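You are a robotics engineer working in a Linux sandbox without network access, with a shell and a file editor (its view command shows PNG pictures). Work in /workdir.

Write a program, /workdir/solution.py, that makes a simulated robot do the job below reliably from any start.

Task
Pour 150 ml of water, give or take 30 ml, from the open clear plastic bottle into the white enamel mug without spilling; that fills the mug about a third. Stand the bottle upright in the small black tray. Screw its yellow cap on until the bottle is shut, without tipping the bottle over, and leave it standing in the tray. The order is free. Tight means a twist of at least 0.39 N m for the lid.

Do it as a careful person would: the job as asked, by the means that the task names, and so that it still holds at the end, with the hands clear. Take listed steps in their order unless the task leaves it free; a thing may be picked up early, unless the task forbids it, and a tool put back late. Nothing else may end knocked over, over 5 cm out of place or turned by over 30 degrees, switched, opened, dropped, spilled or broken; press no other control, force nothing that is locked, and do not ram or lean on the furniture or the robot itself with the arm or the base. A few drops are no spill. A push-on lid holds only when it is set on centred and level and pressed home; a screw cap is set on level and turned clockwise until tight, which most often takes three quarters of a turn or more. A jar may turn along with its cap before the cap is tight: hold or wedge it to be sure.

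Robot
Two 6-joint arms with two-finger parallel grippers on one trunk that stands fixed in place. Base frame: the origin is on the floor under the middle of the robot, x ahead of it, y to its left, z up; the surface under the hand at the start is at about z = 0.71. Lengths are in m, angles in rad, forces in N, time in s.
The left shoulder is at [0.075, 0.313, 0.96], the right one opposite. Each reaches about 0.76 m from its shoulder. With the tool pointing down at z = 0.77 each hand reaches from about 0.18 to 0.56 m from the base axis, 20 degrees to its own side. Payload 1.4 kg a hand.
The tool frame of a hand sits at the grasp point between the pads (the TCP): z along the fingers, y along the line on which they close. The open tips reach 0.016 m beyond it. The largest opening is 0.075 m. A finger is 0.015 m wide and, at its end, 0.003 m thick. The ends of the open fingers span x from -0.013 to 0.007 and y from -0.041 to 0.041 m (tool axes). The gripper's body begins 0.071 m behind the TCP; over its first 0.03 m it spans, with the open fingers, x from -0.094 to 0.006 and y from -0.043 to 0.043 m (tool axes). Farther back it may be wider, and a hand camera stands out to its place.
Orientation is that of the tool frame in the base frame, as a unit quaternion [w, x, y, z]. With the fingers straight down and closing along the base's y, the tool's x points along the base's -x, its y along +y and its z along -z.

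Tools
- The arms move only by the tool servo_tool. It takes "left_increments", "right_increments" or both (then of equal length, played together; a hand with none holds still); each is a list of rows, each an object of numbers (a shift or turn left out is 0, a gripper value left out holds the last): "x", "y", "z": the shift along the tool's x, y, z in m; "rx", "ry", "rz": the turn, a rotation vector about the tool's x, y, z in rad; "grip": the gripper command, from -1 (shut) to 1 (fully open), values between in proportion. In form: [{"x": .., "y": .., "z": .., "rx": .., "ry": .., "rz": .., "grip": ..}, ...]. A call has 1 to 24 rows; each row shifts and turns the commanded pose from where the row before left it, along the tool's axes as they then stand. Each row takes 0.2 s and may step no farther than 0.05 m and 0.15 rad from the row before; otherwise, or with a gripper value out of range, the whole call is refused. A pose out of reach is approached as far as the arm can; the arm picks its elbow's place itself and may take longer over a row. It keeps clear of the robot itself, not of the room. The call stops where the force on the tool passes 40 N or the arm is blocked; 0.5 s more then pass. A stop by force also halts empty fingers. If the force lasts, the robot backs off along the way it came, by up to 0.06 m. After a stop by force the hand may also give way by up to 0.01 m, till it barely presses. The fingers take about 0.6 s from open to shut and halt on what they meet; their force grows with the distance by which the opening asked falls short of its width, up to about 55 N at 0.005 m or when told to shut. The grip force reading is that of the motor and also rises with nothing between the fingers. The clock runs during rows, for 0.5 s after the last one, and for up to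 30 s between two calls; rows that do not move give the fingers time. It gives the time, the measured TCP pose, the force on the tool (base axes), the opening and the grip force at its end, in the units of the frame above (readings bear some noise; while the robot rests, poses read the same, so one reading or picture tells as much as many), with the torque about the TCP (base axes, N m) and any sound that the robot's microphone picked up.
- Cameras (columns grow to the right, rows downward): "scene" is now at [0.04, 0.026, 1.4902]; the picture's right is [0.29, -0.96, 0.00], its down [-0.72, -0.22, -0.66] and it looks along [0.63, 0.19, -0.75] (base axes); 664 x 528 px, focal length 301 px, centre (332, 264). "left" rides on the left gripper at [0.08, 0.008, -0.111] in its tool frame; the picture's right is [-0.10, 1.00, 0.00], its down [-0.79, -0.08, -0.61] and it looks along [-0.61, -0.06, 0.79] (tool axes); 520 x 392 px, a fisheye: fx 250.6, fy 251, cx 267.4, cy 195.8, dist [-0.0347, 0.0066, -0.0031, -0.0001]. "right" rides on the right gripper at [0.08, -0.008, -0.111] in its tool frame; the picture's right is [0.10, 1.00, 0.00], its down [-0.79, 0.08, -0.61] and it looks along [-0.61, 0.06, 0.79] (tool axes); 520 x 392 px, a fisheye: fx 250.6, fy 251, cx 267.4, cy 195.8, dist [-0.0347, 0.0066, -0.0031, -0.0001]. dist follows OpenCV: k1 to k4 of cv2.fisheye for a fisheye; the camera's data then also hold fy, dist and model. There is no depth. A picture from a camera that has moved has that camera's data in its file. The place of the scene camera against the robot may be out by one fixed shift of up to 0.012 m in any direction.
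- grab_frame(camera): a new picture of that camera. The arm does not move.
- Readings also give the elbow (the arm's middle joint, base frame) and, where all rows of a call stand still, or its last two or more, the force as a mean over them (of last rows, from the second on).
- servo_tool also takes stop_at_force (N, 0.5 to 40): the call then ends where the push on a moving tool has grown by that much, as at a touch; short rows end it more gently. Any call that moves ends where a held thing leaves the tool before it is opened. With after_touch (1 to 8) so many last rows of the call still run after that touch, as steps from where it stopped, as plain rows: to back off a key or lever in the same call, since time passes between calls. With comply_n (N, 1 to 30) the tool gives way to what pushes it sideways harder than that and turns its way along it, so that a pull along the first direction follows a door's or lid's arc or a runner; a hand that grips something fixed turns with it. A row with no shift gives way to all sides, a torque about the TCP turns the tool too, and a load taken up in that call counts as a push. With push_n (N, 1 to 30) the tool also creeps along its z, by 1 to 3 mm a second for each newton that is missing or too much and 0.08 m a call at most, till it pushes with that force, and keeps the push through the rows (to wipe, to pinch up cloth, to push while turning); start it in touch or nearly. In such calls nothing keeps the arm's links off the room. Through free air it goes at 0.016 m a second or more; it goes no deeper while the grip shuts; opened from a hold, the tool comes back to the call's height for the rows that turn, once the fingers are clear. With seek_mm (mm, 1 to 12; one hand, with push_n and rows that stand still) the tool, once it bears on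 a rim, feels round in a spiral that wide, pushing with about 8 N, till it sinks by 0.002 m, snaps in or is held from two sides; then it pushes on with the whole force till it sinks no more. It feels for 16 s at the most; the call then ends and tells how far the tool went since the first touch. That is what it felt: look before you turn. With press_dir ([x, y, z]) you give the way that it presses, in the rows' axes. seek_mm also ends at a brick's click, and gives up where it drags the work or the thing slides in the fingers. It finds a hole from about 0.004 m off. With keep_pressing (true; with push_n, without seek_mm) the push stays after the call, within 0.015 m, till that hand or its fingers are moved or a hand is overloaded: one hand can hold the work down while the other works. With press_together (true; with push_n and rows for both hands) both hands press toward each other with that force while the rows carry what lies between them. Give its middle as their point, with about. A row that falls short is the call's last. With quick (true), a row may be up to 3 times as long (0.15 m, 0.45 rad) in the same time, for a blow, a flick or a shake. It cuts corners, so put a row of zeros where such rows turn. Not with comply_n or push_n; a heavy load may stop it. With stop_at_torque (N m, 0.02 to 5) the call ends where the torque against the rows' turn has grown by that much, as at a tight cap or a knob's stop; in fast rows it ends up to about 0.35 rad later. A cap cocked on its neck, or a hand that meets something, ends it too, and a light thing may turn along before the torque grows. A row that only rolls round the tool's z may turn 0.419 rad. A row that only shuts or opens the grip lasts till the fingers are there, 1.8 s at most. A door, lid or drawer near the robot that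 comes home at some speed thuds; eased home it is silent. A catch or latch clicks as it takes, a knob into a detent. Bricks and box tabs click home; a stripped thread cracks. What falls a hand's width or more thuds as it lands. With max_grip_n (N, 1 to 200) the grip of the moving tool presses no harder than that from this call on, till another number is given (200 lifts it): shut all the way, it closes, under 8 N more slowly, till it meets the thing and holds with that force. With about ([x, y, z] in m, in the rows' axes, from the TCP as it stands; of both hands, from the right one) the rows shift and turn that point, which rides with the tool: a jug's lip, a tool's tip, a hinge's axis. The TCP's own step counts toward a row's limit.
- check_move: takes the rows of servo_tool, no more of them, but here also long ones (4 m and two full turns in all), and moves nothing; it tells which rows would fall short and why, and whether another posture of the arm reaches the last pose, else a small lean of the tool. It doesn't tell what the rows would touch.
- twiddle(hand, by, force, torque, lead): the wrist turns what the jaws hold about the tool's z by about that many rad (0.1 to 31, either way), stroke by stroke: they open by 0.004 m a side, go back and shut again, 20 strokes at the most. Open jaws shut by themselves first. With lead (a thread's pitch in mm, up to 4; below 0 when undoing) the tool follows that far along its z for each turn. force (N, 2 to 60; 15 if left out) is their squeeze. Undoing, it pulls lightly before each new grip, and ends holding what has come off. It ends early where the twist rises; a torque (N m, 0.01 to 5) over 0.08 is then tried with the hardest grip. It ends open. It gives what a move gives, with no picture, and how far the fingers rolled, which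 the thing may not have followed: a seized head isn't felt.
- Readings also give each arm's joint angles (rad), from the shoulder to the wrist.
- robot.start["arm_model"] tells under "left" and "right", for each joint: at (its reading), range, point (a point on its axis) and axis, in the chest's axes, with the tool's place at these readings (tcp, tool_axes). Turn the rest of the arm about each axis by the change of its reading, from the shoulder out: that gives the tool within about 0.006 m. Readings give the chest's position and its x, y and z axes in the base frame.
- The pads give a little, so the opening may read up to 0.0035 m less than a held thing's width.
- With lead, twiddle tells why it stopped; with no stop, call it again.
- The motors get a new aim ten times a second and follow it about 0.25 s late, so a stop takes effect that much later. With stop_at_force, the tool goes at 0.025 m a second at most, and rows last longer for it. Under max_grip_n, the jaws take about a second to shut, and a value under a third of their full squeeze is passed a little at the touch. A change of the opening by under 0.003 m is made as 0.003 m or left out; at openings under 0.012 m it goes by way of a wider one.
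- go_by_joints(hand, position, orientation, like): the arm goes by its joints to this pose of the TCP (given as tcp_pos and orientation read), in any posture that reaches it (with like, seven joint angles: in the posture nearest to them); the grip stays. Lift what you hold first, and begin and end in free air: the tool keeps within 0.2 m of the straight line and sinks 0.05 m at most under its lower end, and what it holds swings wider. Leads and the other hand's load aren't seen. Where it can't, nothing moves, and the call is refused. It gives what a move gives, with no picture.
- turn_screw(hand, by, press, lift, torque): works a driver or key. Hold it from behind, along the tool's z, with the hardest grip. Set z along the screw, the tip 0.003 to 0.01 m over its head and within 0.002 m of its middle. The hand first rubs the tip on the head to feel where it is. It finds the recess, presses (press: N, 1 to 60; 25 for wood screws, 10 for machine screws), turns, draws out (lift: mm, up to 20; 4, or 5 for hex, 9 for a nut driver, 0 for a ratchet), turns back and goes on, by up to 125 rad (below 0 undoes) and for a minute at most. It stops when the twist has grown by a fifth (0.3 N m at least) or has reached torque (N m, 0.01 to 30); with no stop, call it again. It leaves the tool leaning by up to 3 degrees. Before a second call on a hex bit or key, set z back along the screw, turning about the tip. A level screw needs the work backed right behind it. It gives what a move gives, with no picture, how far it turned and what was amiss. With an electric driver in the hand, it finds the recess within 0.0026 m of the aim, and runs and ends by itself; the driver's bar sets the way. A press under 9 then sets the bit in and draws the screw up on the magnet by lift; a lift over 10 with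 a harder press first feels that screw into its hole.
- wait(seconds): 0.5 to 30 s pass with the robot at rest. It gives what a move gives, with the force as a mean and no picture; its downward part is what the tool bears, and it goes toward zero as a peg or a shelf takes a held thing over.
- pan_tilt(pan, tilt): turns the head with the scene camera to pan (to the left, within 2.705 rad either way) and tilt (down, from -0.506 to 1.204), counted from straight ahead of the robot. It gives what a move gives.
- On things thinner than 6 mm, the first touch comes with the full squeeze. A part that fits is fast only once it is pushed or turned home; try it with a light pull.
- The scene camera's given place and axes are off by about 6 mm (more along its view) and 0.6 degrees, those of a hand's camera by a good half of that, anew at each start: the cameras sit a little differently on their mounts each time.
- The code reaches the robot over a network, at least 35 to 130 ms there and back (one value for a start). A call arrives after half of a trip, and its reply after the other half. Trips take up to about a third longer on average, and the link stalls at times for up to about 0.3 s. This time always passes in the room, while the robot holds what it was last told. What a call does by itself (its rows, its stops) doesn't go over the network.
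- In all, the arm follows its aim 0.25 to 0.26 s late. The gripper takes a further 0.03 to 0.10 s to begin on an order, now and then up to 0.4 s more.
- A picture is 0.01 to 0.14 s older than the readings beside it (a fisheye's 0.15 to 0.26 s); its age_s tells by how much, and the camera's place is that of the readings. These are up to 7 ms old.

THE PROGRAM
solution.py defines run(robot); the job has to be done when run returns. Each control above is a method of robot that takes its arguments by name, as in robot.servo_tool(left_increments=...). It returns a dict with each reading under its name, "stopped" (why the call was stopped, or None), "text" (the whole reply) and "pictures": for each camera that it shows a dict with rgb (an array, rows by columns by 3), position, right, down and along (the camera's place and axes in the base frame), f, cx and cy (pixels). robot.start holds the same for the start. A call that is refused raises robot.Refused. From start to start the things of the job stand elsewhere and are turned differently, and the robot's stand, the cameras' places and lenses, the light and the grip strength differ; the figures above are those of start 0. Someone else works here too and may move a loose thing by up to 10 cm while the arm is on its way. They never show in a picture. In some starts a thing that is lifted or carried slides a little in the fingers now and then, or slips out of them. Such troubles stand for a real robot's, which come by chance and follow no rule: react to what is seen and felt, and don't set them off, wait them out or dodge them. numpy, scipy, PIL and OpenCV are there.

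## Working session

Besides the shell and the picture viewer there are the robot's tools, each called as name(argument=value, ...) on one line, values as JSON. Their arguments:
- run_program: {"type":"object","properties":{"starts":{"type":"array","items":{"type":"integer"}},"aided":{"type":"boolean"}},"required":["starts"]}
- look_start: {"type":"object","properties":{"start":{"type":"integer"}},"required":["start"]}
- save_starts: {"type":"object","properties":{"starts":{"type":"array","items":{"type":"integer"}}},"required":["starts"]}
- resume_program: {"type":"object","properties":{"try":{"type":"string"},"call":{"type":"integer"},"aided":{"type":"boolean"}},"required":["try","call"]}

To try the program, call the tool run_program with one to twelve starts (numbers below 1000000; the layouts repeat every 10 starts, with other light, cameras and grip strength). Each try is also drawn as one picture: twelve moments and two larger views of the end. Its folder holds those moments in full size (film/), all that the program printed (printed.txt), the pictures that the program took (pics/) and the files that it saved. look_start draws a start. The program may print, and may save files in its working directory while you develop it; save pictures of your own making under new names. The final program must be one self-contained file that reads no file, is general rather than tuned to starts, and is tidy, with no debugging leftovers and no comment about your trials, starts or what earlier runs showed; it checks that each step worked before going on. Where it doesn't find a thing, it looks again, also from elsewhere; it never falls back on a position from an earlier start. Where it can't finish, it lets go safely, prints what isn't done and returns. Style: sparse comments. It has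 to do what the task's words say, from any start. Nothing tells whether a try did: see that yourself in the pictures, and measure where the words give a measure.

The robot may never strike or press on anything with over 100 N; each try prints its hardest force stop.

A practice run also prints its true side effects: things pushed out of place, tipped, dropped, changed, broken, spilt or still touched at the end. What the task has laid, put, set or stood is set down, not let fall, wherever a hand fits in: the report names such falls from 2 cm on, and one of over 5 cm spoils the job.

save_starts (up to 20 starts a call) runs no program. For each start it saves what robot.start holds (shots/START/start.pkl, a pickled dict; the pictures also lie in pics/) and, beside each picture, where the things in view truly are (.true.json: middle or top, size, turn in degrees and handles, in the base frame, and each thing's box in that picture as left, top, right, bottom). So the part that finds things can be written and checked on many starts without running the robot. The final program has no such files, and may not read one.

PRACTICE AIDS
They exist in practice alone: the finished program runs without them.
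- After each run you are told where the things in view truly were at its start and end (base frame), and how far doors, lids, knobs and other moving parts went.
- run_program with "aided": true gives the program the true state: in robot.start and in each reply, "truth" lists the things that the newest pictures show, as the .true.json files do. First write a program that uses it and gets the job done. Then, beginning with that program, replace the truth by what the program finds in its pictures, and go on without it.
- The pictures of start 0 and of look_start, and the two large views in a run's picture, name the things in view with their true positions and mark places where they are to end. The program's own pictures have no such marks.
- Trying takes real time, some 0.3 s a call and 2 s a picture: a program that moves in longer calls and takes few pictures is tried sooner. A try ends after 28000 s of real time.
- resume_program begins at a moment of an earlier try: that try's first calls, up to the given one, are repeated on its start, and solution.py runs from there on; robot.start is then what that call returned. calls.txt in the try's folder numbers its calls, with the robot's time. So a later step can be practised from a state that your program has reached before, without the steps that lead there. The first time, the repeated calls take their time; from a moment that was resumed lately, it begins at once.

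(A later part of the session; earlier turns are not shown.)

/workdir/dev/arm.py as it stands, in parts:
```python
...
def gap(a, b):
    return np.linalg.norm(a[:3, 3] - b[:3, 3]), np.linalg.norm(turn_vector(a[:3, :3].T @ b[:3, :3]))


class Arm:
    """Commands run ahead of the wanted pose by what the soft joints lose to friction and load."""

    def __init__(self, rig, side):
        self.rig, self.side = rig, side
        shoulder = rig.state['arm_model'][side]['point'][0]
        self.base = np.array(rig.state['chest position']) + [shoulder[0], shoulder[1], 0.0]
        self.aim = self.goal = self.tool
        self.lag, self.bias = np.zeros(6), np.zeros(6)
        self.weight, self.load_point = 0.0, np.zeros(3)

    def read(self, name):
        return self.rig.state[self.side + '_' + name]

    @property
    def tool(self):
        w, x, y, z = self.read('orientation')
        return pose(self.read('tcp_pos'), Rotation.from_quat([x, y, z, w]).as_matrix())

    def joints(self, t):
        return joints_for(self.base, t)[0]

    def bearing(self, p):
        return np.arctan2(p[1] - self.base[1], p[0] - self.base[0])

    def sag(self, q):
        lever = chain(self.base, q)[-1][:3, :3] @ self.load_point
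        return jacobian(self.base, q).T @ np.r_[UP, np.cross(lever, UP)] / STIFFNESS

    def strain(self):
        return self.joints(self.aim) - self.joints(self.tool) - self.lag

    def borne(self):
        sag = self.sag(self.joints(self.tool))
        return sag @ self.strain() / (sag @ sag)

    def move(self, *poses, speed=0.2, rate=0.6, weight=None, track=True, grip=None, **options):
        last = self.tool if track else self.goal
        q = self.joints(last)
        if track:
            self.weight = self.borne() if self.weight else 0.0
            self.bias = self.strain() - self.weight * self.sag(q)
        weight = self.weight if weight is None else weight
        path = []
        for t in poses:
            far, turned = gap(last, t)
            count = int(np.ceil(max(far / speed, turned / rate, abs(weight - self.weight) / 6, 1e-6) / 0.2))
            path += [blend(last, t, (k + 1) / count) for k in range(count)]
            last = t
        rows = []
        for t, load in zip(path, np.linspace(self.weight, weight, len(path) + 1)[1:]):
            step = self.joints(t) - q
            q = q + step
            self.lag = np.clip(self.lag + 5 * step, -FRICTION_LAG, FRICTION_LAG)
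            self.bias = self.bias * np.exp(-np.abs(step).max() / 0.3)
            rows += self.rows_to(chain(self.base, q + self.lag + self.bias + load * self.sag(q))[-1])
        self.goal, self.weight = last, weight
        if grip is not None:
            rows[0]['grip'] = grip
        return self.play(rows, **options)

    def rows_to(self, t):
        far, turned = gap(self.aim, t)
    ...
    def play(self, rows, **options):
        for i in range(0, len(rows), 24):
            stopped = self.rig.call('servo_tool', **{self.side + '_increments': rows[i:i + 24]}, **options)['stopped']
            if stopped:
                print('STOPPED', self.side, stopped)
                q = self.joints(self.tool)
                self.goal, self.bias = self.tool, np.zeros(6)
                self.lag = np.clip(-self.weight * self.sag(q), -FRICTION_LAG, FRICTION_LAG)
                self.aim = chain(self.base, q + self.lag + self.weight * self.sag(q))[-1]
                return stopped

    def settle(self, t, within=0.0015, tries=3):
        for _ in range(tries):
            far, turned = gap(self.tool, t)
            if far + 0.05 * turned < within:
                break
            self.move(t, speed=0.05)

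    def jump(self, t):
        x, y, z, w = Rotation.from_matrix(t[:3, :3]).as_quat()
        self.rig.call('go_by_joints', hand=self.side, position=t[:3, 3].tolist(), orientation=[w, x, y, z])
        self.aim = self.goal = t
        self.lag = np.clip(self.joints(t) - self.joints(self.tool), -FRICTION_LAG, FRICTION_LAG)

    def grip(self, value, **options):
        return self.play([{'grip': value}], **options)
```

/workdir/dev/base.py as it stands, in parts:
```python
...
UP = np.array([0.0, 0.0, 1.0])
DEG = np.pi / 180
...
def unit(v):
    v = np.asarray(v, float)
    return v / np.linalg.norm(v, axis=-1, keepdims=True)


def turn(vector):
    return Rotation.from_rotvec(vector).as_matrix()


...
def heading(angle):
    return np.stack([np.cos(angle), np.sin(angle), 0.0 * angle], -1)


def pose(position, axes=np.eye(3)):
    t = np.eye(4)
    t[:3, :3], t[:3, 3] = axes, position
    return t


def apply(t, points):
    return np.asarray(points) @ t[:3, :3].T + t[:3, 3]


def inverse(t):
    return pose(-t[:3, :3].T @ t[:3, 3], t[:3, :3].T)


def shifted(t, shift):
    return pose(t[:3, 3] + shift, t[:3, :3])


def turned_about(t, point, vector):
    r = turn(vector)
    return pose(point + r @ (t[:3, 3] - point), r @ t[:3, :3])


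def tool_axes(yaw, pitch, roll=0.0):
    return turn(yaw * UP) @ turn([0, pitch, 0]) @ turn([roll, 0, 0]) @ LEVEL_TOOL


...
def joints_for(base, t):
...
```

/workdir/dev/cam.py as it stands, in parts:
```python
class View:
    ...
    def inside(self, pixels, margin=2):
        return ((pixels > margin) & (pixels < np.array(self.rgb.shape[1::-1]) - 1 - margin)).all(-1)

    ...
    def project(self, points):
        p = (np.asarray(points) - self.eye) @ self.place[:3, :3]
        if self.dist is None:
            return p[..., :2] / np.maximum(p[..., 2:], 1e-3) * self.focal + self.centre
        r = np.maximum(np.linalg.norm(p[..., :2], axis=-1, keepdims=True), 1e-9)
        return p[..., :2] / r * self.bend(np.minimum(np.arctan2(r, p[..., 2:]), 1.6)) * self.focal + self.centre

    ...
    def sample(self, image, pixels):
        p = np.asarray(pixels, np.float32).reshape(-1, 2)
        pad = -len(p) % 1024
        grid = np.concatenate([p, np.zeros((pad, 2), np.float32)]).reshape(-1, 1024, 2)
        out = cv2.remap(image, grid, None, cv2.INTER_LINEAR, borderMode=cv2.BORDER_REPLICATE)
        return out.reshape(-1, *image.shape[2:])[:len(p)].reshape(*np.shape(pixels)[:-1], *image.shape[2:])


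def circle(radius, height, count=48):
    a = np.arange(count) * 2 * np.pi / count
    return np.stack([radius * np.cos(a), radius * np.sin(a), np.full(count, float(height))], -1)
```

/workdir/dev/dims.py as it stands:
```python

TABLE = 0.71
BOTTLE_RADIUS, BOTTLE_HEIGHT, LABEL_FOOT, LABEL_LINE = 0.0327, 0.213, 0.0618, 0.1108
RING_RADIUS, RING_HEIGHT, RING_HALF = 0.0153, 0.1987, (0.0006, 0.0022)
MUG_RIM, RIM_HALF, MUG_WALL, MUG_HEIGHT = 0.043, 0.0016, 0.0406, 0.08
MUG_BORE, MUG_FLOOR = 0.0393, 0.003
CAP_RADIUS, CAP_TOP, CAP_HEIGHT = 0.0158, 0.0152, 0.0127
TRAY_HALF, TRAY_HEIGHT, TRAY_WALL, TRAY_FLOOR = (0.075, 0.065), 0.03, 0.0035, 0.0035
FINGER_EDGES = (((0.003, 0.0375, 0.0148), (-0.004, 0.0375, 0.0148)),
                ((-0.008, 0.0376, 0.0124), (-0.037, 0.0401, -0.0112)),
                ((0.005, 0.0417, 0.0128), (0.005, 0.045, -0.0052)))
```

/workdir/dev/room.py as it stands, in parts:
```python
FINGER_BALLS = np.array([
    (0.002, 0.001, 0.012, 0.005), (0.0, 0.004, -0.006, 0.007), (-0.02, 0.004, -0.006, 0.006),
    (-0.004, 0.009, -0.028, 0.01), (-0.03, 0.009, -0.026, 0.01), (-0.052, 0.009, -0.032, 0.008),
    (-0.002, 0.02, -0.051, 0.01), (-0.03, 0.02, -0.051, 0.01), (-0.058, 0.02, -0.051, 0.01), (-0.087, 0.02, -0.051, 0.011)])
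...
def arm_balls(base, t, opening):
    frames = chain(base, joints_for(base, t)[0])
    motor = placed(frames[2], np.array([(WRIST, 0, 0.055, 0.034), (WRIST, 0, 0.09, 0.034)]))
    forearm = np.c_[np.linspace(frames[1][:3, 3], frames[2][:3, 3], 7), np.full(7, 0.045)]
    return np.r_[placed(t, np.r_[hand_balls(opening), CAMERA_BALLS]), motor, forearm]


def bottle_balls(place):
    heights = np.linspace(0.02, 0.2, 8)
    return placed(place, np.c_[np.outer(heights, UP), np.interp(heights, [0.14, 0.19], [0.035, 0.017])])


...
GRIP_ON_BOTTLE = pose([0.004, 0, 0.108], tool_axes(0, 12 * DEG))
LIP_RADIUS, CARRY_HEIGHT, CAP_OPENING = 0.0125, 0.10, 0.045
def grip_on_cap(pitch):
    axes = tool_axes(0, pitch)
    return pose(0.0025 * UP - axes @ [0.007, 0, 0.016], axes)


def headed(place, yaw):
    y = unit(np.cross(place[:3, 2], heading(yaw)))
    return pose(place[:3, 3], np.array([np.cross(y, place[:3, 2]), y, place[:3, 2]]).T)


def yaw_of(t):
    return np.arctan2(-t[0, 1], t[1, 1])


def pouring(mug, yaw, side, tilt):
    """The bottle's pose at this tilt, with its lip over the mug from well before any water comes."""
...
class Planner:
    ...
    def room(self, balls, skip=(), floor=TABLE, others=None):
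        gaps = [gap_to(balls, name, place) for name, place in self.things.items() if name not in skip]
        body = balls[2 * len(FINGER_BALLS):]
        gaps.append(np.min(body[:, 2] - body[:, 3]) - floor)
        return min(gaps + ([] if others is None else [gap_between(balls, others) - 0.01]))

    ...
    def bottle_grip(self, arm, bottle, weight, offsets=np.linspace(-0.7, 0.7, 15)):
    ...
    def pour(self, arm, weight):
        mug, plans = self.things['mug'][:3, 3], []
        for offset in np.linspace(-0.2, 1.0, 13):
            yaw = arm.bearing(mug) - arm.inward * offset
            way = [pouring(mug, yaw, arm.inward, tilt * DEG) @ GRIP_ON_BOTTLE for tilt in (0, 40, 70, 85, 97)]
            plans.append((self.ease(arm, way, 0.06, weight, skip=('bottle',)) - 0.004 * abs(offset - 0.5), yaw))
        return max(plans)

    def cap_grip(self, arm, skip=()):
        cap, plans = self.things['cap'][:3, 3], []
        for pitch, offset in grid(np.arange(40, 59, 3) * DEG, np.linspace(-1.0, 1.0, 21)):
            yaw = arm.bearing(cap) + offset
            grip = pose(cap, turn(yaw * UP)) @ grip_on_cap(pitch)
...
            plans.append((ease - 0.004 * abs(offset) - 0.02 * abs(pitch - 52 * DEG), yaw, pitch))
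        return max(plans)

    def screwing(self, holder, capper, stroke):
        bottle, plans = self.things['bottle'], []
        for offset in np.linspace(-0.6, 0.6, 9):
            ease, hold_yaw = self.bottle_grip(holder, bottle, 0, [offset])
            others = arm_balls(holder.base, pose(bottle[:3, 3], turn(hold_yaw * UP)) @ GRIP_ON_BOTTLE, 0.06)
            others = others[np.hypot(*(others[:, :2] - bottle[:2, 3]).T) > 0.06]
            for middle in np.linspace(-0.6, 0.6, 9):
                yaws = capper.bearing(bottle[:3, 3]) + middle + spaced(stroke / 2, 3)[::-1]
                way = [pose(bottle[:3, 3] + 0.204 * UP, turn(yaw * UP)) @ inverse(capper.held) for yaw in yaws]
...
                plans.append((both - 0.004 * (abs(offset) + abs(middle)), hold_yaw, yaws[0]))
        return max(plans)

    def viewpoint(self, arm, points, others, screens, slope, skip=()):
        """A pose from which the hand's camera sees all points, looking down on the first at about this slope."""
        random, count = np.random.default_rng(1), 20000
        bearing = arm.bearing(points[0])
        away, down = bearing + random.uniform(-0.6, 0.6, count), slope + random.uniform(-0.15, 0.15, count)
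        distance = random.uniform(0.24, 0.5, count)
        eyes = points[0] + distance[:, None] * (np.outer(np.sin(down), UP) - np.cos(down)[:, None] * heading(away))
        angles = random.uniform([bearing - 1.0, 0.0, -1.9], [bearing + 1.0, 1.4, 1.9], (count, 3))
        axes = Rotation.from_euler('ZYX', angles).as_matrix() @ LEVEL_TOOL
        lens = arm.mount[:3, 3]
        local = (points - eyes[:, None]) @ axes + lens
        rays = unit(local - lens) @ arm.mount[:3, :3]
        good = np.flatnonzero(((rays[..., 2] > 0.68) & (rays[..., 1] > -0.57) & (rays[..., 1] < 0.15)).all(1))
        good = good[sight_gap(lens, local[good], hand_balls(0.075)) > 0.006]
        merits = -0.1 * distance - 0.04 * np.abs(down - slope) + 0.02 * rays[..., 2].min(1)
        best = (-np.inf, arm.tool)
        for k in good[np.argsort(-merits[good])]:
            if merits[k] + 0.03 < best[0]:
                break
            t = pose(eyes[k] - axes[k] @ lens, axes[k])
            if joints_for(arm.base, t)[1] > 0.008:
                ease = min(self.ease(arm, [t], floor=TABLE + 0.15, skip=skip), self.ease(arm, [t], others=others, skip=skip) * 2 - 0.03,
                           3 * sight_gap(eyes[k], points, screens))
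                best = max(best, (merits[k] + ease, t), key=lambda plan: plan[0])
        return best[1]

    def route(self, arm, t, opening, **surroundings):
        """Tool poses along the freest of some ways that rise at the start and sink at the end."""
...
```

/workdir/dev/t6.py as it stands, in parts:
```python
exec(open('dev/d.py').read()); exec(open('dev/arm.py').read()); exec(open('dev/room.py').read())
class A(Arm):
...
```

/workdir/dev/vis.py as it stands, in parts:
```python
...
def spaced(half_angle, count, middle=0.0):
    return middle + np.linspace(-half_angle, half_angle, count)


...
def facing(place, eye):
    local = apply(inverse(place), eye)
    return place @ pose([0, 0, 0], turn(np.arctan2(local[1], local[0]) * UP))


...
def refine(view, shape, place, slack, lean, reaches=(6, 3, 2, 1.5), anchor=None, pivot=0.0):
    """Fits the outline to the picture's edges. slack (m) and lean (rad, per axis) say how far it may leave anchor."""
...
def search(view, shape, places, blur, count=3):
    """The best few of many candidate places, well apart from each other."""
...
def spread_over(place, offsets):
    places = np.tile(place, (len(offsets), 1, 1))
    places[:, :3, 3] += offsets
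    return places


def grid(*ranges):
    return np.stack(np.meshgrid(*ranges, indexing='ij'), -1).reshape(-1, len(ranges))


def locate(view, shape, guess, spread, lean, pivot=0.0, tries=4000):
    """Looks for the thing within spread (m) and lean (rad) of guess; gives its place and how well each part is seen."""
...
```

```bash
cd /workdir; python3 - <<'EOF'
s=open('dev/room.py').read()
a=s.index("    def cap_grip"); b=s.index("    def viewpoint")
s=s[:a]+'''    def cap_grip(self, arm, skip=()):
        cap, neck, plans = self.things['cap'][:3, 3], self.things['tray'][:3, 3] + 0.23 * UP, []
        for pitch in np.arange(37, 59, 3) * DEG:
            turning = pose(neck, turn((arm.bearing(neck) + 0.35) * UP)) @ grip_on_cap(pitch)
            reach = 2 * joints_for(arm.base, turning)[1]
            for offset in np.linspace(-1.0, 1.0, 21):
                yaw = arm.bearing(cap) + offset
                grip = pose(cap, turn(yaw * UP)) @ grip_on_cap(pitch)
                ease = self.ease(arm, [grip @ pose([0, 0, -back]) for back in (0, 0.04, 0.08, 0.12)], CAP_OPENING, skip=('cap', *skip))
                plans.append((min(ease, reach) - 0.004 * abs(offset) - 0.02 * abs(pitch - 52 * DEG), yaw, pitch))
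        return max(plans)

    def screwing(self, holder, capper):
        bottle, plans = self.things['bottle'], []
        for offset in np.linspace(-0.6, 0.6, 9):
            ease, hold_yaw = self.bottle_grip(holder, bottle, 0, [offset])
            others = arm_balls(holder.base, pose(bottle[:3, 3], turn(hold_yaw * UP)) @ GRIP_ON_BOTTLE, 0.06)
            others = others[np.hypot(*(others[:, :2] - bottle[:2, 3]).T) > 0.06]
            for middle, stroke in grid(np.linspace(-0.6, 0.6, 9), [40 * DEG, 60 * DEG]):
                yaws = capper.bearing(bottle[:3, 3]) + middle - spaced(stroke / 2, 3)
                way = [pose(bottle[:3, 3] + 0.215 * UP, turn(yaw * UP)) @ inverse(capper.held) for yaw in yaws]
                both = min(ease, self.ease(capper, way, CAP_OPENING, skip=('bottle',), others=others))
                plans.append((both - 0.004 * (abs(offset) + abs(middle)) + 0.02 * stroke, hold_yaw, yaws[0], stroke))
        return max(plans)

'''+s[b:]
open('dev/room.py','w').write(s)

s=open('dev/arm.py').read()
s=s.replace('''class Arm:
    """Commands run ahead''','''class Trouble(Exception):
    pass


class Arm:
    """Commands run ahead''')
s=s.replace('''        self.rig, self.side = rig, side
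''','''        self.rig, self.side, self.inward = rig, side, -1 if side == 'left' else 1
''')
s=s.replace('''        self.weight, self.load_point = 0.0, np.zeros(3)
''','''        self.weight, self.load_point, self.held = 0.0, np.zeros(3), None
        picture = rig.state['pictures'][side]
        self.given_mount = self.mount = inverse(self.tool) @ View(picture).place
        self.mount_support = 0.0
        self.check_mount(picture)
''')
s=s.replace('''    def joints(self, t):''','''    @property
    def opening(self):
        return self.read('gripper_width')

    def check_mount(self, picture):
        """The open fingertips show how the camera really sits on the hand."""
        if self.mount_support < 0.85 and self.opening > 0.074:
            fingers, support = locate(View(picture, self.given_mount), finger_outline, np.eye(4), 0.008, 0.006, tries=1500)
            note('mount', self.side, fingers[:3, 3] * 1000, support)  #D
            if support.min() > max(self.mount_support, 0.4):
                self.mount, self.mount_support = inverse(fingers) @ self.given_mount, support.min()

    def look(self, at_rest=True):
        if at_rest:
            self.rig.call('wait', seconds=0.5)
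        picture = self.rig.call('grab_frame', camera=self.side)['pictures'][self.side]
        self.check_mount(picture)
        return View(picture, self.tool @ self.mount)

    def balls(self):
        return arm_balls(self.base, self.tool, self.opening)

    def joints(self, t):''')
s=s.replace("                print('STOPPED', self.side, stopped)\n","")
s=s.replace("                return stopped\n","                raise Trouble(f'the {self.side} arm stopped: {stopped}')\n")
a=s.index("    def jump"); b=s.index("    def grip(")
s=s[:a]+'''    def relax(self, **options):
        self.move(pose(self.tool[:3, 3], self.goal[:3, :3]), weight=0.0, track=False, **options)

'''+s[b:]
s=s.replace('''        return self.play([{'grip': value}], **options)''','''        self.play([{'grip': value}], **options)''').replace("        return self.play(rows, **options)","        self.play(rows, **options)")
s=s.replace("def move(self, *poses, speed=0.2, rate=0.6, weight=None, track=True, grip=None, **options):","def move(self, *poses, speed=0.2, rate=0.6, weight=None, ramp=6.0, track=True, grip=None):").replace("abs(weight - self.weight) / 6,","abs(weight - self.weight) / ramp,").replace("        self.play(rows, **options)\n\n    def rows_to","        self.play(rows)\n\n    def rows_to")
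open('dev/arm.py','w').write(s)
EOF
cat > dev/find.py <<'EOF'


SHAPES = {'bottle': (bottle_outline, 0.13), 'label': (label_outline, 0.09), 'ring': (ring_outline, RING_HEIGHT),
          'mug': (mug_outline, 0.07), 'cap': (cap_outline, 0.006), 'tray': (tray_outline, 0.015)}


def find(view, name, guess, spread, lean):
    shape, pivot = SHAPES[name]
    middle = apply(guess, pivot * UP)
    if not view.inside(view.project(middle)):
        return None
    place, support = locate(view, shape, guess, spread, lean, pivot)
    strayed = np.abs(apply(place, pivot * UP) - middle) / (np.ones(3) * spread)
    found(view, name, place, support, guess, strayed)  #D
    return place if support.mean() > 0.45 and np.sort(support)[:2].max() > 0.3 and strayed.max() < 1.6 else None


def scan(view, name, avoid=()):
    """Searches all of the bench top that a picture shows; avoid holds (point, radius) of look-alikes."""
    shape = SHAPES[name][0]
    far = view.dist is None
    step = 0.008 if name == 'tray' else 0.004
    spots = grid(np.arange(0.34, 0.88, step), np.arange(-0.45, 0.5, step), [TABLE])
    keep = view.inside(view.project(spots), 8)
    for point, radius in avoid:
        keep &= np.linalg.norm(np.cross(unit(spots - view.eye), point - view.eye), axis=1) > radius
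    if not keep.any():
        return None
    turns = np.arange(0, 180, 12) * DEG if name == 'tray' else [0.0]
    blur = (1.2 if name == 'tray' else 0.9) * (1 if far else 1.6)
    tried = [hit for yaw in turns for hit in search(view, shape, spread_over(pose([0, 0, 0], turn(yaw * UP)), spots[keep]), blur, 1)]
    score, place = max(tried, key=lambda hit: hit[0])
    slack = np.array([0.02, 0.02, 0.0005 if far else 0.01]), np.array([0.003, 0.003, 0.3] if far else [0.04, 0.04, 0.3])
    place, support = refine(view, shape, place, *slack, (2, 1.5, 1.5) if far else (4, 3, 2, 1.5))
    scanned(view, name, place, score, support)  #D
    return pose(place[:3, 3] * [1, 1, 0] + TABLE * UP, turn(yaw_of(place) * UP)) if score > 0.3 else None


class Gauge:
    """Reads the water in the mug: under water its far wall looks bluer than it did when empty."""
    HEIGHTS = np.arange(MUG_FLOOR - 0.004, 0.07, 0.0005)

    def __init__(self, view, mug):
        self.empty = self.far_wall(view, mug)

    def far_wall(self, view, mug):
        mug = facing(mug, view.eye)
        eye = apply(inverse(mug), view.eye)
        points = MUG_BORE * heading(spaced(1.0, 41, np.pi)) + self.HEIGHTS[:, None, None] * UP
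        at_rim = points + (eye - points) * (MUG_HEIGHT - points[..., 2:]) / (eye[2] - points[..., 2:])
        seen = (np.hypot(at_rim[..., 0], at_rim[..., 1]) < MUG_RIM - 0.006) | (at_rim[..., 0] < 0)
        rgb = view.sample(cv2.GaussianBlur(view.rgb.astype(np.float32), (0, 0), 0.7), view.project(apply(mug, points)))
        return np.ma.array(np.log((rgb[..., 2] + 10) / (rgb[..., 0] + 10)), mask=~seen)

    def read(self, view, mug):
        """The volume in ml; 0 while no waterline shows."""
        change = self.far_wall(view, mug) - self.empty
        rows = change.count(1) >= 6
        heights, profile = self.HEIGHTS[rows], np.ma.median(change[rows], axis=1).filled(0)
        below = np.array([np.median(profile[max(k - 16, 0):k - 3]) for k in range(5, len(profile) - 10)])
        above = np.array([np.median(profile[k + 3:k + 16]) for k in range(5, len(profile) - 10)])
        smooth = -np.gradient(ndimage.gaussian_filter1d(profile, 3, mode='nearest'))[5:-10]
        k = np.argmax(smooth * (below - above).clip(0))
        gauged(view, profile, heights, heights[k + 5], below[k] - above[k])  #D
        if below[k] - above[k] < 0.03:
            return 0.0
        return max(0.0, 1e6 * np.pi * MUG_BORE ** 2 * (heights[k + 5] - MUG_FLOOR))
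EOF
cat > dev/job.py <<'EOF'


WANTED_ML, TIGHT = 150.0, 0.5
BOTTLE_GRIP, CAP_GRIP = 30, 40
FULL_WEIGHT = 4.8
ML_PER_DEGREE = ((50, 64, 68, 72, 76, 80, 84, 92, 98), (2.0, 3.0, 4.5, 7.5, 13.0, 19.0, 23.0, 20.0, 10.0))


class Job(Planner):
    def __init__(self, robot):
        super().__init__()
        self.robot, self.state = robot, dict(robot.start)
        self.arms = Arm(self, 'left'), Arm(self, 'right')
        self.holder = self.capper = None
        self.gauge, self.volume, self.bottle_weight = None, 0.0, FULL_WEIGHT

    def call(self, name, **arguments):
        reply = getattr(self.robot, name)(**arguments)
        self.state.update(reply)
        return reply

    def other(self, arm):
        return self.arms[arm is self.arms[0]]

    def obstacles(self, arm):
        other = self.other(arm)
        return np.r_[other.balls(), bottle_balls(other.tool @ other.held)] if other is self.holder else other.balls()

    def travel(self, arm, t, grip=None):
        skip = ('bottle',) * bool(self.holder) + ('cap',) * bool(self.capper)
        arm.move(*self.route(arm, t, arm.opening, skip=skip, others=self.obstacles(arm)), speed=0.24, rate=0.72, grip=grip)

    def park(self, arm):
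        home = pose([0.33, -0.4 * arm.inward, 1.02], tool_axes(0, 50 * DEG))
        if gap(arm.tool, home)[0] > 0.03:
            self.travel(arm, home, grip=None if arm is self.capper else 1)

    def survey(self, *names):
        """Finds things with the head's camera, and with the hands' cameras if it can't."""
        missing = list(names)
        for arm in self.arms:
            if arm is not self.holder:
                self.park(arm)
        for view in self.overviews():
            for name in list(missing):
                alike = [(apply(self.things[n], height * UP), radius) for n, height, radius in (('bottle', RING_HEIGHT, 0.025), ('mug', 0.04, 0.04))
                         if name == 'cap' and n in self.things and n not in missing]
                place = scan(view, name, alike)
                if place is not None:
                    self.things[name] = place
                    missing.remove(name)
            if not missing:
                break
        else:
            raise Trouble('cannot find the ' + ' or the '.join(missing))
        if 'bottle' in names and 'tray' in self.things and self.in_tray(self.things['bottle'], -0.01):
            self.things['bottle'] = shifted(self.things['bottle'], TRAY_FLOOR * UP)

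    def overviews(self):
        for pan, tilt in ((0.05, 0.9), (-0.1, 1.0)):
            self.call('pan_tilt', pan=pan, tilt=tilt)
            yield View(self.call('grab_frame', camera='scene')['pictures']['scene'])
        for spread in (0.45, 0.0, 0.85):
            for arm in self.arms:
                if arm is not self.holder:
                    yaw = arm.inward * spread
                    self.travel(arm, pose(arm.base + 0.44 * heading(yaw) + 0.06 * UP, tool_axes(yaw, 62 * DEG)))
                    yield arm.look()
                    self.park(arm)

    def in_tray(self, bottle, margin):
        return (np.abs(apply(inverse(self.things['tray']), bottle[:3, 3])[:2]) < np.array(TRAY_HALF) - BOTTLE_RADIUS - margin).all()

    def see(self, arm, name, guess, spread, lean):
        place = find(arm.look(), name, guess, spread, lean)
        if place is None:
            raise Trouble(f'the {arm.side} camera does not see the {name} where it should be')
        return place

    def rebase(self, name, place):
        """A hand's own sighting of one thing also corrects where the others are for that hand."""
        shift = place[:3, 3] - self.things[name][:3, 3]
        self.things = {n: shifted(t, shift * [1, 1, 0]) for n, t in self.things.items()}

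    def grip_bottle(self, arm, yaw):
        def stand_off(back, up):
            return shifted(headed(bottle, yaw) @ GRIP_ON_BOTTLE, up * UP - back * heading(yaw))

        bottle = self.things['bottle']
        self.travel(arm, stand_off(0.16, 0.06), grip=1)
        bottle = self.see(arm, 'bottle', bottle, 0.04, 0.05)
        self.rebase('bottle', bottle)
        try:
            arm.move(stand_off(0.075, 0.01), speed=0.12)
            bottle = self.see(arm, 'bottle', bottle, 0.015, 0.02)
            arm.move(stand_off(0.045, 0), speed=0.06)
            arm.settle(arm.goal)
            arm.move(stand_off(0, 0), speed=0.05)
            self.close_on_bottle(arm, bottle, yaw)
        except Trouble:
            self.withdraw(arm)
            raise

    def close_on_bottle(self, arm, bottle, yaw):
        for _ in range(2):
            bottle = headed(self.see(arm, 'label', bottle, 0.01, 0.03), yaw)
            far, turned = gap(arm.tool, bottle @ GRIP_ON_BOTTLE)
            if far < 0.003 and turned < 0.04:
                break
            arm.settle(bottle @ GRIP_ON_BOTTLE)
        arm.grip(-1, max_grip_n=BOTTLE_GRIP)
        tell(arm, 'gripped')  #D
        if not 0.053 < arm.opening < 0.068:
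            raise Trouble('the fingers did not close on the bottle')
        arm.held = inverse(arm.tool) @ bottle
        arm.held[1, 3] -= apply(arm.held, 0.108 * UP)[1]
        arm.load_point = apply(arm.held, 0.075 * UP)
        self.holder, self.things['bottle'] = arm, bottle

    def withdraw(self, arm):
        """Opens the hand and draws it straight back."""
        arm.relax()
        arm.grip(1)
        arm.held, arm.load_point = None, np.zeros(3)
        self.holder, self.capper = (None if a is arm else a for a in (self.holder, self.capper))
        back = -heading(yaw_of(arm.tool))
        arm.move(shifted(arm.tool, 0.06 * back + 0.005 * UP), speed=0.08)
        arm.move(shifted(arm.goal, 0.05 * back + 0.05 * UP))

    def lift_bottle(self):
        arm = self.holder
        arm.move(arm.tool, weight=0.85 * self.bottle_weight)
        inward = -heading(arm.bearing(arm.goal[:3, 3]))
        arm.move(shifted(arm.goal, 0.06 * UP), shifted(arm.goal, (CARRY_HEIGHT + 0.02) * UP + 0.02 * inward),
                 shifted(arm.goal, CARRY_HEIGHT * UP + 0.03 * inward), speed=0.12, track=False)
        self.bottle_weight = arm.borne()
        tell(arm, 'lifted')  #D
        if arm.opening < 0.05:
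            raise Trouble('the bottle has left the fingers')

    def carry(self, *places, **options):
        arm = self.holder
        arm.move(*[place @ inverse(arm.held) for place in places], **options)

    def carry_upright(self, foot, yaw):
        arm = self.holder
        now = arm.tool @ arm.held
        here = pose(now[:3, 3], turn(yaw_of(now) * UP))
        rise = max(0.0, foot[2] - now[2, 3])
        self.carry(*[shifted(here, rise * UP)] * (rise > 0.03), pose(foot, turn(yaw * UP)), speed=0.12, rate=0.5)

    def stand_bottle(self):
        """Sets the held bottle down in the tray, guided by the other hand's camera, and keeps hold of it."""
        arm, watcher = self.holder, self.other(self.holder)
        tray = self.things['tray']
        yaw = self.bottle_grip(arm, shifted(tray, TRAY_FLOOR * UP), self.bottle_weight)[1]
        self.park(watcher)
        self.carry_upright(tray[:3, 3] + CARRY_HEIGHT * UP, yaw)
        points = np.r_[[tray[:3, 3]], apply(tray, circle(0.09, 0.02, 4)), [tray[:3, 3] + 0.3 * UP]]
        self.travel(watcher, self.viewpoint(watcher, points, self.obstacles(watcher), arm.balls()[2 * len(FINGER_BALLS):], 42 * DEG, ('bottle',)))
        skew, spread = np.zeros(3), 0.04
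        for height in (0.055, 0.015, 0.015, 0.015):
            view = watcher.look()
            felt = arm.tool @ arm.held
            tray = find(view, 'tray', tray, spread, [0.04, 0.04, 0.15])
            bottle = find(view, 'bottle', shifted(felt, skew), spread, 0.08)
            if tray is None or bottle is None:
                raise Trouble('cannot see both the tray and the bottle over it')
            skew, spread = bottle[:3, 3] - felt[:3, 3], 0.015
            offset = apply(inverse(tray), bottle[:3, 3]) - TRAY_FLOOR * UP
            tell(arm, 'over tray', offset * 1000, skew * 1000)  #D
            if np.abs(offset[:2]).max() < 0.012 and offset[2] < 0.025:
                break
            goal = apply(tray, (TRAY_FLOOR + height) * UP) - skew
            self.carry(pose(goal * [1, 1, 0] + max(goal[2], felt[2, 3] - 0.03) * UP, turn(yaw * UP)), pose(goal, turn(yaw * UP)), speed=0.06)
        self.things['tray'] = shifted(tray, -skew * [1, 1, 0])
        if np.abs(offset[:2]).max() > 0.022:
            raise Trouble('the bottle is not over the middle of the tray')
        self.set_down(offset[2])
        self.park(watcher)

    def set_down(self, drop):
        arm = self.holder
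        arm.move(shifted(arm.tool, -drop * UP), speed=0.02)
        for _ in range(2):
            arm.relax(ramp=2.0)
        tell(arm, 'down')  #D
        self.things['bottle'] = pose((arm.tool @ arm.held)[:3, 3] * [1, 1, 0] + (TABLE + TRAY_FLOOR) * UP)

    def take_bottle(self, arm):
        if self.holder is not arm:
            if self.holder:
                self.put_bottle_away()
            self.survey('tray', 'bottle', 'mug')
            self.grip_bottle(arm, self.bottle_grip(arm, self.things['bottle'], self.bottle_weight)[1])
        if not arm.weight:
            self.lift_bottle()

    def put_bottle_away(self):
        if self.holder.weight:
            self.stand_bottle()
        self.withdraw(self.holder)

    def fill_mug(self):
        if not self.holder:
            self.survey('tray', 'bottle', 'mug')
        grips = {arm: 0.03 if arm is self.holder else self.bottle_grip(arm, self.things['bottle'], self.bottle_weight)[0] for arm in self.arms}
        pours = {arm: self.pour(arm, self.bottle_weight)[0] for arm in self.arms}
        note('plans', [(a.side, round(grips[a], 3), round(pours[a], 3)) for a in self.arms])  #D
        arm = max(self.arms, key=lambda a: max(min(grips[a], pours[a]), pours[a] - 0.012))
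        if grips[arm] < min(0.008, grips[self.other(arm)]):
            self.take_bottle(self.other(arm))
        self.take_bottle(arm)
        self.pour_water(arm, self.other(arm))

    def pour_water(self, arm, watcher):
        mug, side = self.things['mug'], arm.inward
        yaw = self.pour(arm, self.bottle_weight)[1]
        self.park(watcher)
        self.carry_upright(pouring(mug[:3, 3], yaw, side, 0)[:3, 3], yaw)
        bottles = [pouring(mug[:3, 3], yaw, side, tilt * DEG) for tilt in (0, 40, 85)]
        hands = [arm_balls(arm.base, b @ inverse(arm.held), 0.06) for b in bottles]
        points = np.r_[[apply(mug, 0.06 * UP)], apply(mug, circle(0.05, MUG_HEIGHT, 4)), [mug[:3, 3]], [apply(b, RING_HEIGHT * UP) for b in bottles[1:]]]
        others = np.concatenate(hands + [bottle_balls(b) for b in bottles])
        self.travel(watcher, self.viewpoint(watcher, points, others, np.concatenate(hands[1:]), 50 * DEG, ('bottle',)))
        mug = self.see(watcher, 'mug', mug, 0.04, 0.06)
        self.skew, self.tilt = np.zeros(3), 0.0

        def tilt_to(tilt, **options):
            tilts = np.linspace(self.tilt, tilt, int(abs(tilt - self.tilt) / 8) + 2)[1:]
            self.tilt = tilt
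            self.carry(*[pouring(mug[:3, 3] - self.skew, yaw, side, t * DEG) for t in tilts], **options)

        def watch(spread, at_rest=True):
            view, felt = watcher.look(at_rest), arm.tool @ arm.held
            ring = find(view, 'ring', shifted(felt, self.skew), spread, 0.06)
            if ring is not None:
                self.skew += (apply(ring, RING_HEIGHT * UP) - apply(felt, RING_HEIGHT * UP) - self.skew) * (1.0 if at_rest else 0.3)
            still = find(view, 'mug', mug, 0.008, 0.02)
            if still is None or gap(still, headed(mug, yaw_of(still)))[0] > 0.012:
                raise Trouble('the mug is no longer where it was')
            poured(arm, view, still, ring, self, side)  #D
            return view, still, ring is not None

        try:
            for tilt, spread in ((40, 0.035), (50, 0.015)):
                tilt_to(tilt, speed=0.1, rate=0.4)
                view, still, seen = watch(spread)
            if not seen:
                raise Trouble('cannot see the mouth of the bottle')
            self.gauge = self.gauge or Gauge(view, still)
            step = 12.0
            while True:
                tilt_to(self.tilt + min(5.0, step / np.interp(self.tilt, *ML_PER_DEGREE)), speed=0.05, rate=0.3)
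                last, self.volume = self.volume, self.gauge.read(*watch(0.008, False)[:2])
                rise = np.clip(self.volume - last, 0, 15)
                note('      volume', round(self.volume), 'step', round(step, 1))  #D
                if self.volume + 1.2 * rise >= WANTED_ML or self.tilt > 100:
                    break
                step = np.clip(0.2 * (WANTED_ML + 10 - self.volume) - 0.5 * rise, 2.0, 12.0)
        finally:
            tilt_to(max(self.tilt - 12, 0), speed=0.1, rate=0.5)
        self.volume = self.gauge.read(*watch(0.01)[:2])
        note('final volume', self.volume)  #D
        tilt_to(0, speed=0.12, rate=0.4)
        self.bottle_weight = arm.borne()

    def fetch_cap(self):
        if self.holder:
            self.park(self.other(self.holder))
            self.carry_upright(self.holder.base * [1, 1, 0] + 0.42 * heading(0.2 * self.holder.inward) + (TABLE + 0.13) * UP, 0.2 * self.holder.inward)
            self.things['bottle'] = self.holder.tool @ self.holder.held
            self.survey('tray', 'mug', 'cap')
        else:
            self.survey('tray', 'bottle', 'mug', 'cap')
        standing, self.things['bottle'] = self.things['bottle'], shifted(self.things['tray'], TRAY_FLOOR * UP)
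        plans = [(self.cap_grip(arm, ('bottle',) * aside)[0] - aside * (0.002 if self.holder is self.other(arm) else 0.008), k, aside)
                 for k, arm in enumerate(self.arms) for aside in (False, True)]
        note('cap plans', [(round(p[0], 3), *p[1:]) for p in plans])  #D
        _, k, aside = max(plans)
        arm, self.things['bottle'] = self.arms[k], standing
        if aside and not (self.holder is self.other(arm) and self.holder.weight):
            self.take_bottle(self.other(arm))
            return self.fetch_cap()
        if self.holder and not aside:
            self.put_bottle_away()
            self.survey('tray', 'bottle', 'mug', 'cap')
        self.grip_cap(arm, *self.cap_grip(arm, ('bottle',) * aside)[1:])

    def grip_cap(self, arm, yaw, pitch):
        def stand_off(back):
            return pose(cap[:3, 3], turn(yaw * UP)) @ grip_on_cap(pitch) @ pose([0, 0, -back])

        cap = self.things['cap']
        self.travel(arm, shifted(stand_off(0.12), 0.02 * UP), grip=CAP_OPENING / 0.0375 - 1)
        cap = self.see(arm, 'cap', cap, 0.035, 0.04)
        self.rebase('cap', cap)
        try:
            arm.move(stand_off(0.04), speed=0.1)
            cap = self.see(arm, 'cap', pose(cap[:3, 3]), 0.012, 0.04)
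            arm.move(stand_off(0.02), speed=0.05)
            arm.settle(arm.goal)
            arm.move(stand_off(0), speed=0.03)
            for _ in range(2):
                cap = self.see(arm, 'cap', pose(cap[:3, 3]), 0.008, 0.04)
                if gap(arm.tool, stand_off(0))[0] < 0.002:
                    break
                arm.settle(stand_off(0), tries=2)
            arm.grip(-1, max_grip_n=CAP_GRIP)
            tell(arm, 'cap gripped')  #D
            arm.move(arm.tool @ pose([0, 0, -0.12]), speed=0.1)
            if not 0.026 < arm.opening < 0.035:
                raise Trouble('the fingers did not get the cap')
        except Trouble:
            arm.grip(CAP_OPENING / 0.0375 - 1)
            arm.move(stand_off(0.12), speed=0.1)
            raise
        arm.held, self.capper = inverse(grip_on_cap(pitch)), arm
        self.measure_cap(arm, arm.look(), 0.008, 0.08)
        self.park(arm)

    def measure_cap(self, arm, view, spread, lean):
        cap = find(view, 'cap', arm.tool @ arm.held, spread, lean)
        if cap is not None:
            arm.held = inverse(arm.tool) @ headed(cap, yaw_of(arm.tool))

    def close_bottle(self):
        if not self.capper:
            self.fetch_cap()
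        capper, holder = self.capper, self.other(self.capper)
        if self.holder:
            self.put_bottle_away()
        self.survey('tray', 'bottle', 'mug')
        _, hold_yaw, yaw, stroke = self.screwing(holder, capper)
        note('screwing', _, hold_yaw / DEG, yaw / DEG, stroke / DEG)  #D
        self.grip_bottle(holder, hold_yaw)
        bottle = self.seat_cap(capper, yaw)
        self.tighten(capper, bottle, yaw, stroke)
        self.withdraw(capper)
        self.park(capper)
        self.withdraw(holder)
        self.park(holder)

    def seat_cap(self, arm, yaw):
        """Sets the cap on the neck and turns it until it sinks into the thread."""
        def over(height, turned=0.0):
            return shifted(headed(bottle, yaw + turned) @ pose(height * UP), trim) @ inverse(arm.held)

        def miss():
            view = arm.look()
            self.measure_cap(arm, view, 0.002, 0.015)
            cap = arm.tool @ arm.held
            ring = find(view, 'ring', bottle, 0.008, 0.01)
            if ring is None:
                raise Trouble('cannot see the neck under the cap')
            offset = apply(ring, RING_HEIGHT * UP) - cap[:3, 3]
            up = offset @ bottle[:3, 2]
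            seated(arm, offset - up * bottle[:3, 2], RING_HEIGHT - up, yaw)  #D
            return offset - up * bottle[:3, 2], RING_HEIGHT - up

        bottle, trim = self.things['bottle'], np.zeros(3)
        self.travel(arm, shifted(over(0.255), -0.11 * heading(yaw)))
        view = arm.look()
        self.measure_cap(arm, view, 0.008, 0.08)
        bottle = find(view, 'bottle', bottle, 0.035, 0.05)
        if bottle is None:
            raise Trouble('cannot see the bottle to cap it')
        arm.move(over(0.24), speed=0.08)
        offset, height = miss()
        bottle = shifted(bottle, offset - (height - 0.24) * UP + (arm.tool @ arm.held)[:3, 3] - (over(0.24) @ arm.held)[:3, 3])
        for nudge in (0, 0.002, -0.002, 0, 0.004, -0.004):
            for _ in range(4):
                arm.bias = np.zeros(6)
                arm.move(over(0.232, 0.25), speed=0.06, track=False)
                arm.move(over(0.218), speed=0.03, rate=0.4, track=False)
                offset, height = miss()
                offset = offset + nudge * heading(yaw)
                trim = trim + offset * (0.5 if np.linalg.norm(offset) < 0.001 else 0.9) - 0.7 * (height - 0.218) * UP
                if np.linalg.norm(offset) < 0.0013:
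                    break
            arm.move(over(0.211, -0.05), speed=0.02, track=False, weight=-2.5)
            for turned in (0.35, 0.65):
                arm.move(over(0.209, -turned), rate=0.4, track=False)
                if miss()[1] < BOTTLE_HEIGHT - 0.0035:
                    return shifted(bottle, trim)
            arm.move(over(0.232, -turned), speed=0.04, weight=0.0, track=False)
        raise Trouble('the cap does not find the thread')

    def tighten(self, arm, bottle, yaw, stroke):
        axis, turned, total, running = bottle[:3, 2], yaw - yaw_of(arm.goal), 0.0, []
        while total < 4 * np.pi:
            twist = arm.read('wrist_torque')[2]
            excess = twist - np.median(running) if len(running) > 2 else 0.0
            screwed(arm, self.other(arm), total, twist, excess)  #D
            if excess > TIGHT:
                return
            if excess < 0.1 and turned > 0.1:
                running.append(twist)
            step = 0.175 if excess < 0.12 else 0.06
            if turned + step > stroke + (0.02 if excess < 0.12 else 0.2):
                self.regrip_cap(arm, axis, turned)
                turned = 0.0
            arm.move(turned_about(arm.goal, (arm.goal @ arm.held)[:3, 3], -step * axis), rate=0.45, track=False)
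            turned, total = turned + step, total + step
        raise Trouble('the cap does not get tight')

    def regrip_cap(self, arm, axis, turned):
        arm.move(arm.tool, weight=0.0, track=False)
        centre, end = (arm.tool @ arm.held)[:3, 3], arm.tool
        arm.grip(CAP_OPENING / 0.0375 - 1)
        arm.move(*[turned_about(end, centre, a * axis) for a in np.linspace(0, turned, 8)[1:]], rate=0.7)
        arm.settle(arm.goal)
        arm.grip(-1, max_grip_n=CAP_GRIP)
        arm.move(arm.tool, weight=-1.0, track=False)


def run(robot):
    job = Job(robot)
    try:  #D
        job.fill_mug()
        job.close_bottle()
    finally:  #D
        dump(job)  #D
EOF
cat > dev/dbg.py <<'EOF'


import pickle, traceback
np.set_printoptions(precision=2, suppress=True, linewidth=200)
DBG = dict(shots=[], truth={}, job=None, calls=0)
NAMES = dict(bottle='water bottle', label='water bottle', ring='water bottle', mug='enamel mug', cap='lid', tray='small tray')
_call = Job.call

def dbg_call(self, name, **a):
    DBG['job'] = self
    r = _call(self, name, **a)
    DBG['calls'] += 1
    if r.get('stopped') or r.get('sound'): note('!!', name, r.get('stopped'), r.get('sound'))
    if name == 'grab_frame':
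        for t in r.get('truth') or []: DBG['truth'][t['name']] = t
        side = a['camera']
        DBG['shots'].append(dict(tag='', camera=side, pic=r['pictures'][side], truth=r.get('truth'), fits=[], call=DBG['calls'],
                                 state={k: v for k, v in self.state.items() if k not in ('pictures', 'truth', 'text', 'arm_model')}))
    return r
Job.call = dbg_call

def note(*a):
    j = DBG['job']
    print(f"[{j.state['time_s']:.0f}s c{DBG['calls']} p{len(DBG['shots']) - 1}]" if j else '', *a)

def true_of(name):
    return next((t for t in DBG['shots'][-1]['truth'] or [] if t['name'] == NAMES[name]), None)

def keep(view, name, place, guess=None):
    s = DBG['shots'][-1]; s['place'] = view.place; s['fits'].append((name, place, guess)); s['tag'] += name + ' '

def found(view, name, place, support, guess, strayed):
    keep(view, name, place, guess)
    p = SHAPES[name][1] * UP
    note(' ', name, apply(place, p) * 1000, 'moved', (apply(place, p) - apply(guess, p)) * 1000, 'sup', support, f'stray {strayed.max():.1f}')

def scanned(view, name, place, score, support):
    keep(view, name, place)
    t = true_of(name)
    note('  scan', name, place[:2, 3] * 1000, f'score {score:.2f}', support, t and 'err', t and (place[:2, 3] - t['centre'][:2]) * 1000)

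def gauged(view, profile, heights, level, contrast):
    DBG['shots'][-1]['gauge'] = (profile, heights, level, contrast)
    note(f'    level {level * 1000:.1f} contrast {contrast:.3f}')

def tell(arm, tag, *more):
    t = DBG['truth'].get('water bottle')
    note(tag, arm.side, arm.tool[:3, 3] * 1000, 'err', (arm.tool[:3, 3] - arm.goal[:3, 3]) * 1000, f'W {arm.borne():.2f} lead {gap(arm.aim, arm.tool)[0] * 1000:.0f} w {arm.opening}', *more)

def poured(arm, view, mug, ring, job, side):
    b, m = true_of('bottle'), true_of('mug')
    felt = arm.tool @ arm.held
    lip = apply(felt, [0, side * LIP_RADIUS, BOTTLE_HEIGHT]) + job.skew - mug[:3, 3]
    true = ''
    if b and m:
        ax = unit(felt[:3, 2] * [1, 1, 0]); t = b['tilt'] * DEG
        true = (np.array(b['centre']) + .1065 * (ax * np.sin(t) + UP * np.cos(t)) + LIP_RADIUS * (ax * np.cos(t) - UP * np.sin(t)) - (np.array(m['centre'][:2] + [TABLE]) - .0153 * heading(m['yaw'] * DEG))) * 1000
    note(f'tilt {job.tilt:.1f} read {np.arccos(felt[2, 2]) / DEG:.1f} true {b and b["tilt"]} lip', lip * 1000, 'true', true, 'skew', job.skew * 1000, f'W {arm.borne():.2f} lead {gap(arm.aim, arm.tool)[0] * 1000:.0f}')

def seated(arm, offset, height, yaw):
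    b, c = true_of('bottle'), true_of('cap')
    F = np.array([heading(yaw), heading(yaw + np.pi / 2)])
    note('seat', F @ offset * 1000, f'h {height * 1000:.1f} z {arm.tool[2, 3] * 1000:.1f}', b and c and ('true', F @ (np.array(b['centre']) - c['centre']) * 1000, round((c['centre'][2] - b['centre'][2] + .1) * 1000), c['tilt'], b['tilt']))

def screwed(arm, holder, total, twist, excess):
    note(f'screw {total / DEG:.0f} T {twist} ex {excess:.2f} hold {holder.read("wrist_torque")[2]} w {arm.opening} z {arm.tool[2, 3] * 1000:.1f}')

def dump(job):
    pickle.dump(DBG['shots'], open('shots.pkl', 'wb'))
EOF
cat > dev/mk.sh <<'EOF'
cd /workdir; cat dev/base.py dev/dims.py dev/cam.py dev/vis.py dev/find.py dev/arm.py dev/room.py dev/job.py dev/dbg.py $1 > solution.py; python3 -c "import ast;ast.parse(open('solution.py').read())"
EOF
sh dev/mk.sh; python3 -m pyflakes solution.py 2>&1 | head
```

```text
python3.13: No module named pyflakes
```

run_program(starts=[0], aided=true)

```text
start 0: the program crashed; ended at 47 s after 28 calls; force stops 0; side effects: none; picture: runs/016_start0/film.png
truly, at the start (base frame, m): water bottle middle [0.539, 0.193, 0.816], turned -158.0 degrees; enamel mug middle [0.624, -0.088, 0.75], turned -89.0 degrees; small tray middle [0.489, -0.07, 0.725], turned 99.0 degrees; scrap scale tare button middle [0.429, -0.32, 0.729], slid to -0.0 (shut 0.0, open 0.002); scrap scale middle [0.515, -0.265, 0.719], turned -90.0 degrees; finished copper bundle middle [0.5, -0.46, 0.737], turned -105.0 degrees; copper bin middle [0.52, -0.455, 0.752], turned -90.0 degrees; finished copper bundle middle [0.585, -0.45, 0.737], turned -80.0 degrees; copper wire ball middle [0.421, 0.487, 0.728], turned -62.0 degrees; plain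 winding frame middle [0.5, 0.581, 0.791], turned -53.0 degrees; plastic bin middle [0.52, -0.625, 0.752], turned -90.0 degrees; nearly stripped stator middle [0.533, 0.606, 0.791], turned -53.0 degrees; pliers handle middle [0.769, -0.212, 0.721], turned to 0.0 degrees (shut 0.0, open 32.0); copper wire middle [0.557, 0.544, 0.771]; terminal winding frame middle [0.566, 0.631, 0.792], turned -53.0 degrees; lid middle [0.62, 0.03, 0.716], turned -90.0 degrees
truly, at the end (base frame, m): water bottle middle [0.539, 0.193, 0.816], turned -158.0 degrees; enamel mug middle [0.624, -0.088, 0.75], turned -89.0 degrees; small tray middle [0.489, -0.07, 0.725], turned 99.0 degrees; scrap scale tare button middle [0.429, -0.32, 0.729], slid to -0.0 (shut 0.0, open 0.002); lid middle [0.62, 0.03, 0.716], turned -90.0 degrees; finished copper bundle middle [0.5, -0.46, 0.737], turned -105.0 degrees; copper bin middle [0.52, -0.455, 0.752], turned -90.0 degrees; scrap scale middle [0.515, -0.265, 0.719], turned -90.0 degrees; finished copper bundle middle [0.585, -0.45, 0.737], turned -80.0 degrees; copper wire ball middle [0.421, 0.487, 0.728], turned -62.0 degrees; plastic bin middle [0.52, -0.625, 0.752], turned -90.0 degrees
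truly, parts that move: scrap scale tare button slides from 0 (shut) to 2 (open) mm: -0 at the start, -0 to -0 on the way, -0 at the end; pliers handle turns from 0 (shut) to 32 (open) degrees: 0 at the start, 0 to 0 on the way, 0 at the end
 mount left [-5.17  0.37  6.64] [0.95 1.   1.   1.  ]
 mount right [1.69 2.31 2.9 ] [1.   0.98 0.24 0.33]
[8s c4 p0]   scan tray [486.52 -70.07] score 0.35 [0.47 1.   1.   1.  ] err [-2.48 -0.07]
[8s c4 p0]   scan bottle [535.43 192.67] score 0.29 [0.51 0.04 0.5 ] err [-3.57 -0.33]
[8s c4 p0]   scan mug [623.73 -73.33] score 0.48 [0.65 0.54 0.93] err [-0.27 14.67]
[11s c6 p1]   scan bottle [535.22 194.36] score 0.28 [0.53 0.05 0.52] err [-3.78  1.36]
[17s c9 p2]   scan bottle [536.48 188.4 ] score 0.34 [0.78 0.11 0.46] err [-2.52 -4.6 ]
[17s c9 p2] plans [('left', np.float64(0.028), np.float64(0.019)), ('right', np.float64(-0.004), np.float64(0.02))]
[22s c12 p3]   scan tray [486.52 -70.06] score 0.33 [0.45 0.96 1.   0.99] err [-2.48 -0.06]
[22s c12 p3]   scan bottle [535.77 192.64] score 0.28 [0.5  0.04 0.5 ] err [-3.23 -0.36]
[22s c12 p3]   scan mug [623.7  -73.17] score 0.50 [0.67 0.56 0.9 ] err [-0.3  14.83]
[26s c14 p4]   scan bottle [535.03 194.33] score 0.27 [0.52 0.05 0.51] err [-3.97  1.33]
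[31s c17 p5]   scan bottle [537.5  188.68] score 0.34 [0.77 0.11 0.51] err [-1.5  -4.32]
[40s c21 p6]   bottle [543.51 190.15 831.63] moved [ 6.01  1.47 -8.37] sup [0.35 0.5  0.99] stray 0.2
[43s c24 p7]   bottle [544.23 191.57 833.6 ] moved [0.72 1.42 1.97] sup [0.39 0.41 0.16] stray 0.1
Traceback (most recent call last):
  File "solution.py", line 1201, in run
    job.fill_mug()
    ~~~~~~~~~~~~^^
  File "solution.py", line 994, in fill_mug
    self.take_bottle(arm)
    ~~~~~~~~~~~~~~~~^^^^^
  File "solution.py", line 976, in take_bottle
    self.grip_bottle(arm, self.bottle_grip(arm, self.things['bottle'], self.bottle_weight)[1])
    ~~~~~~~~~~~~~~~~^^^^^^^^^^^^^^^^^^^^^^^^^^^^^^^^^^^^^^^^^^^^^^^^^^^^^^^^^^^^^^^^^^^^^^^^^^
  File "solution.py", line 876, in grip_bottle
    bottle = self.see(arm, 'bottle', bottle, 0.015, 0.02)
  File "solution.py", line 858, in see
    raise Trouble(f'the {arm.side} camera does not see the {name} where it should be')
<run_path>.Trouble: the left camera does not see the bottle where it should be
```

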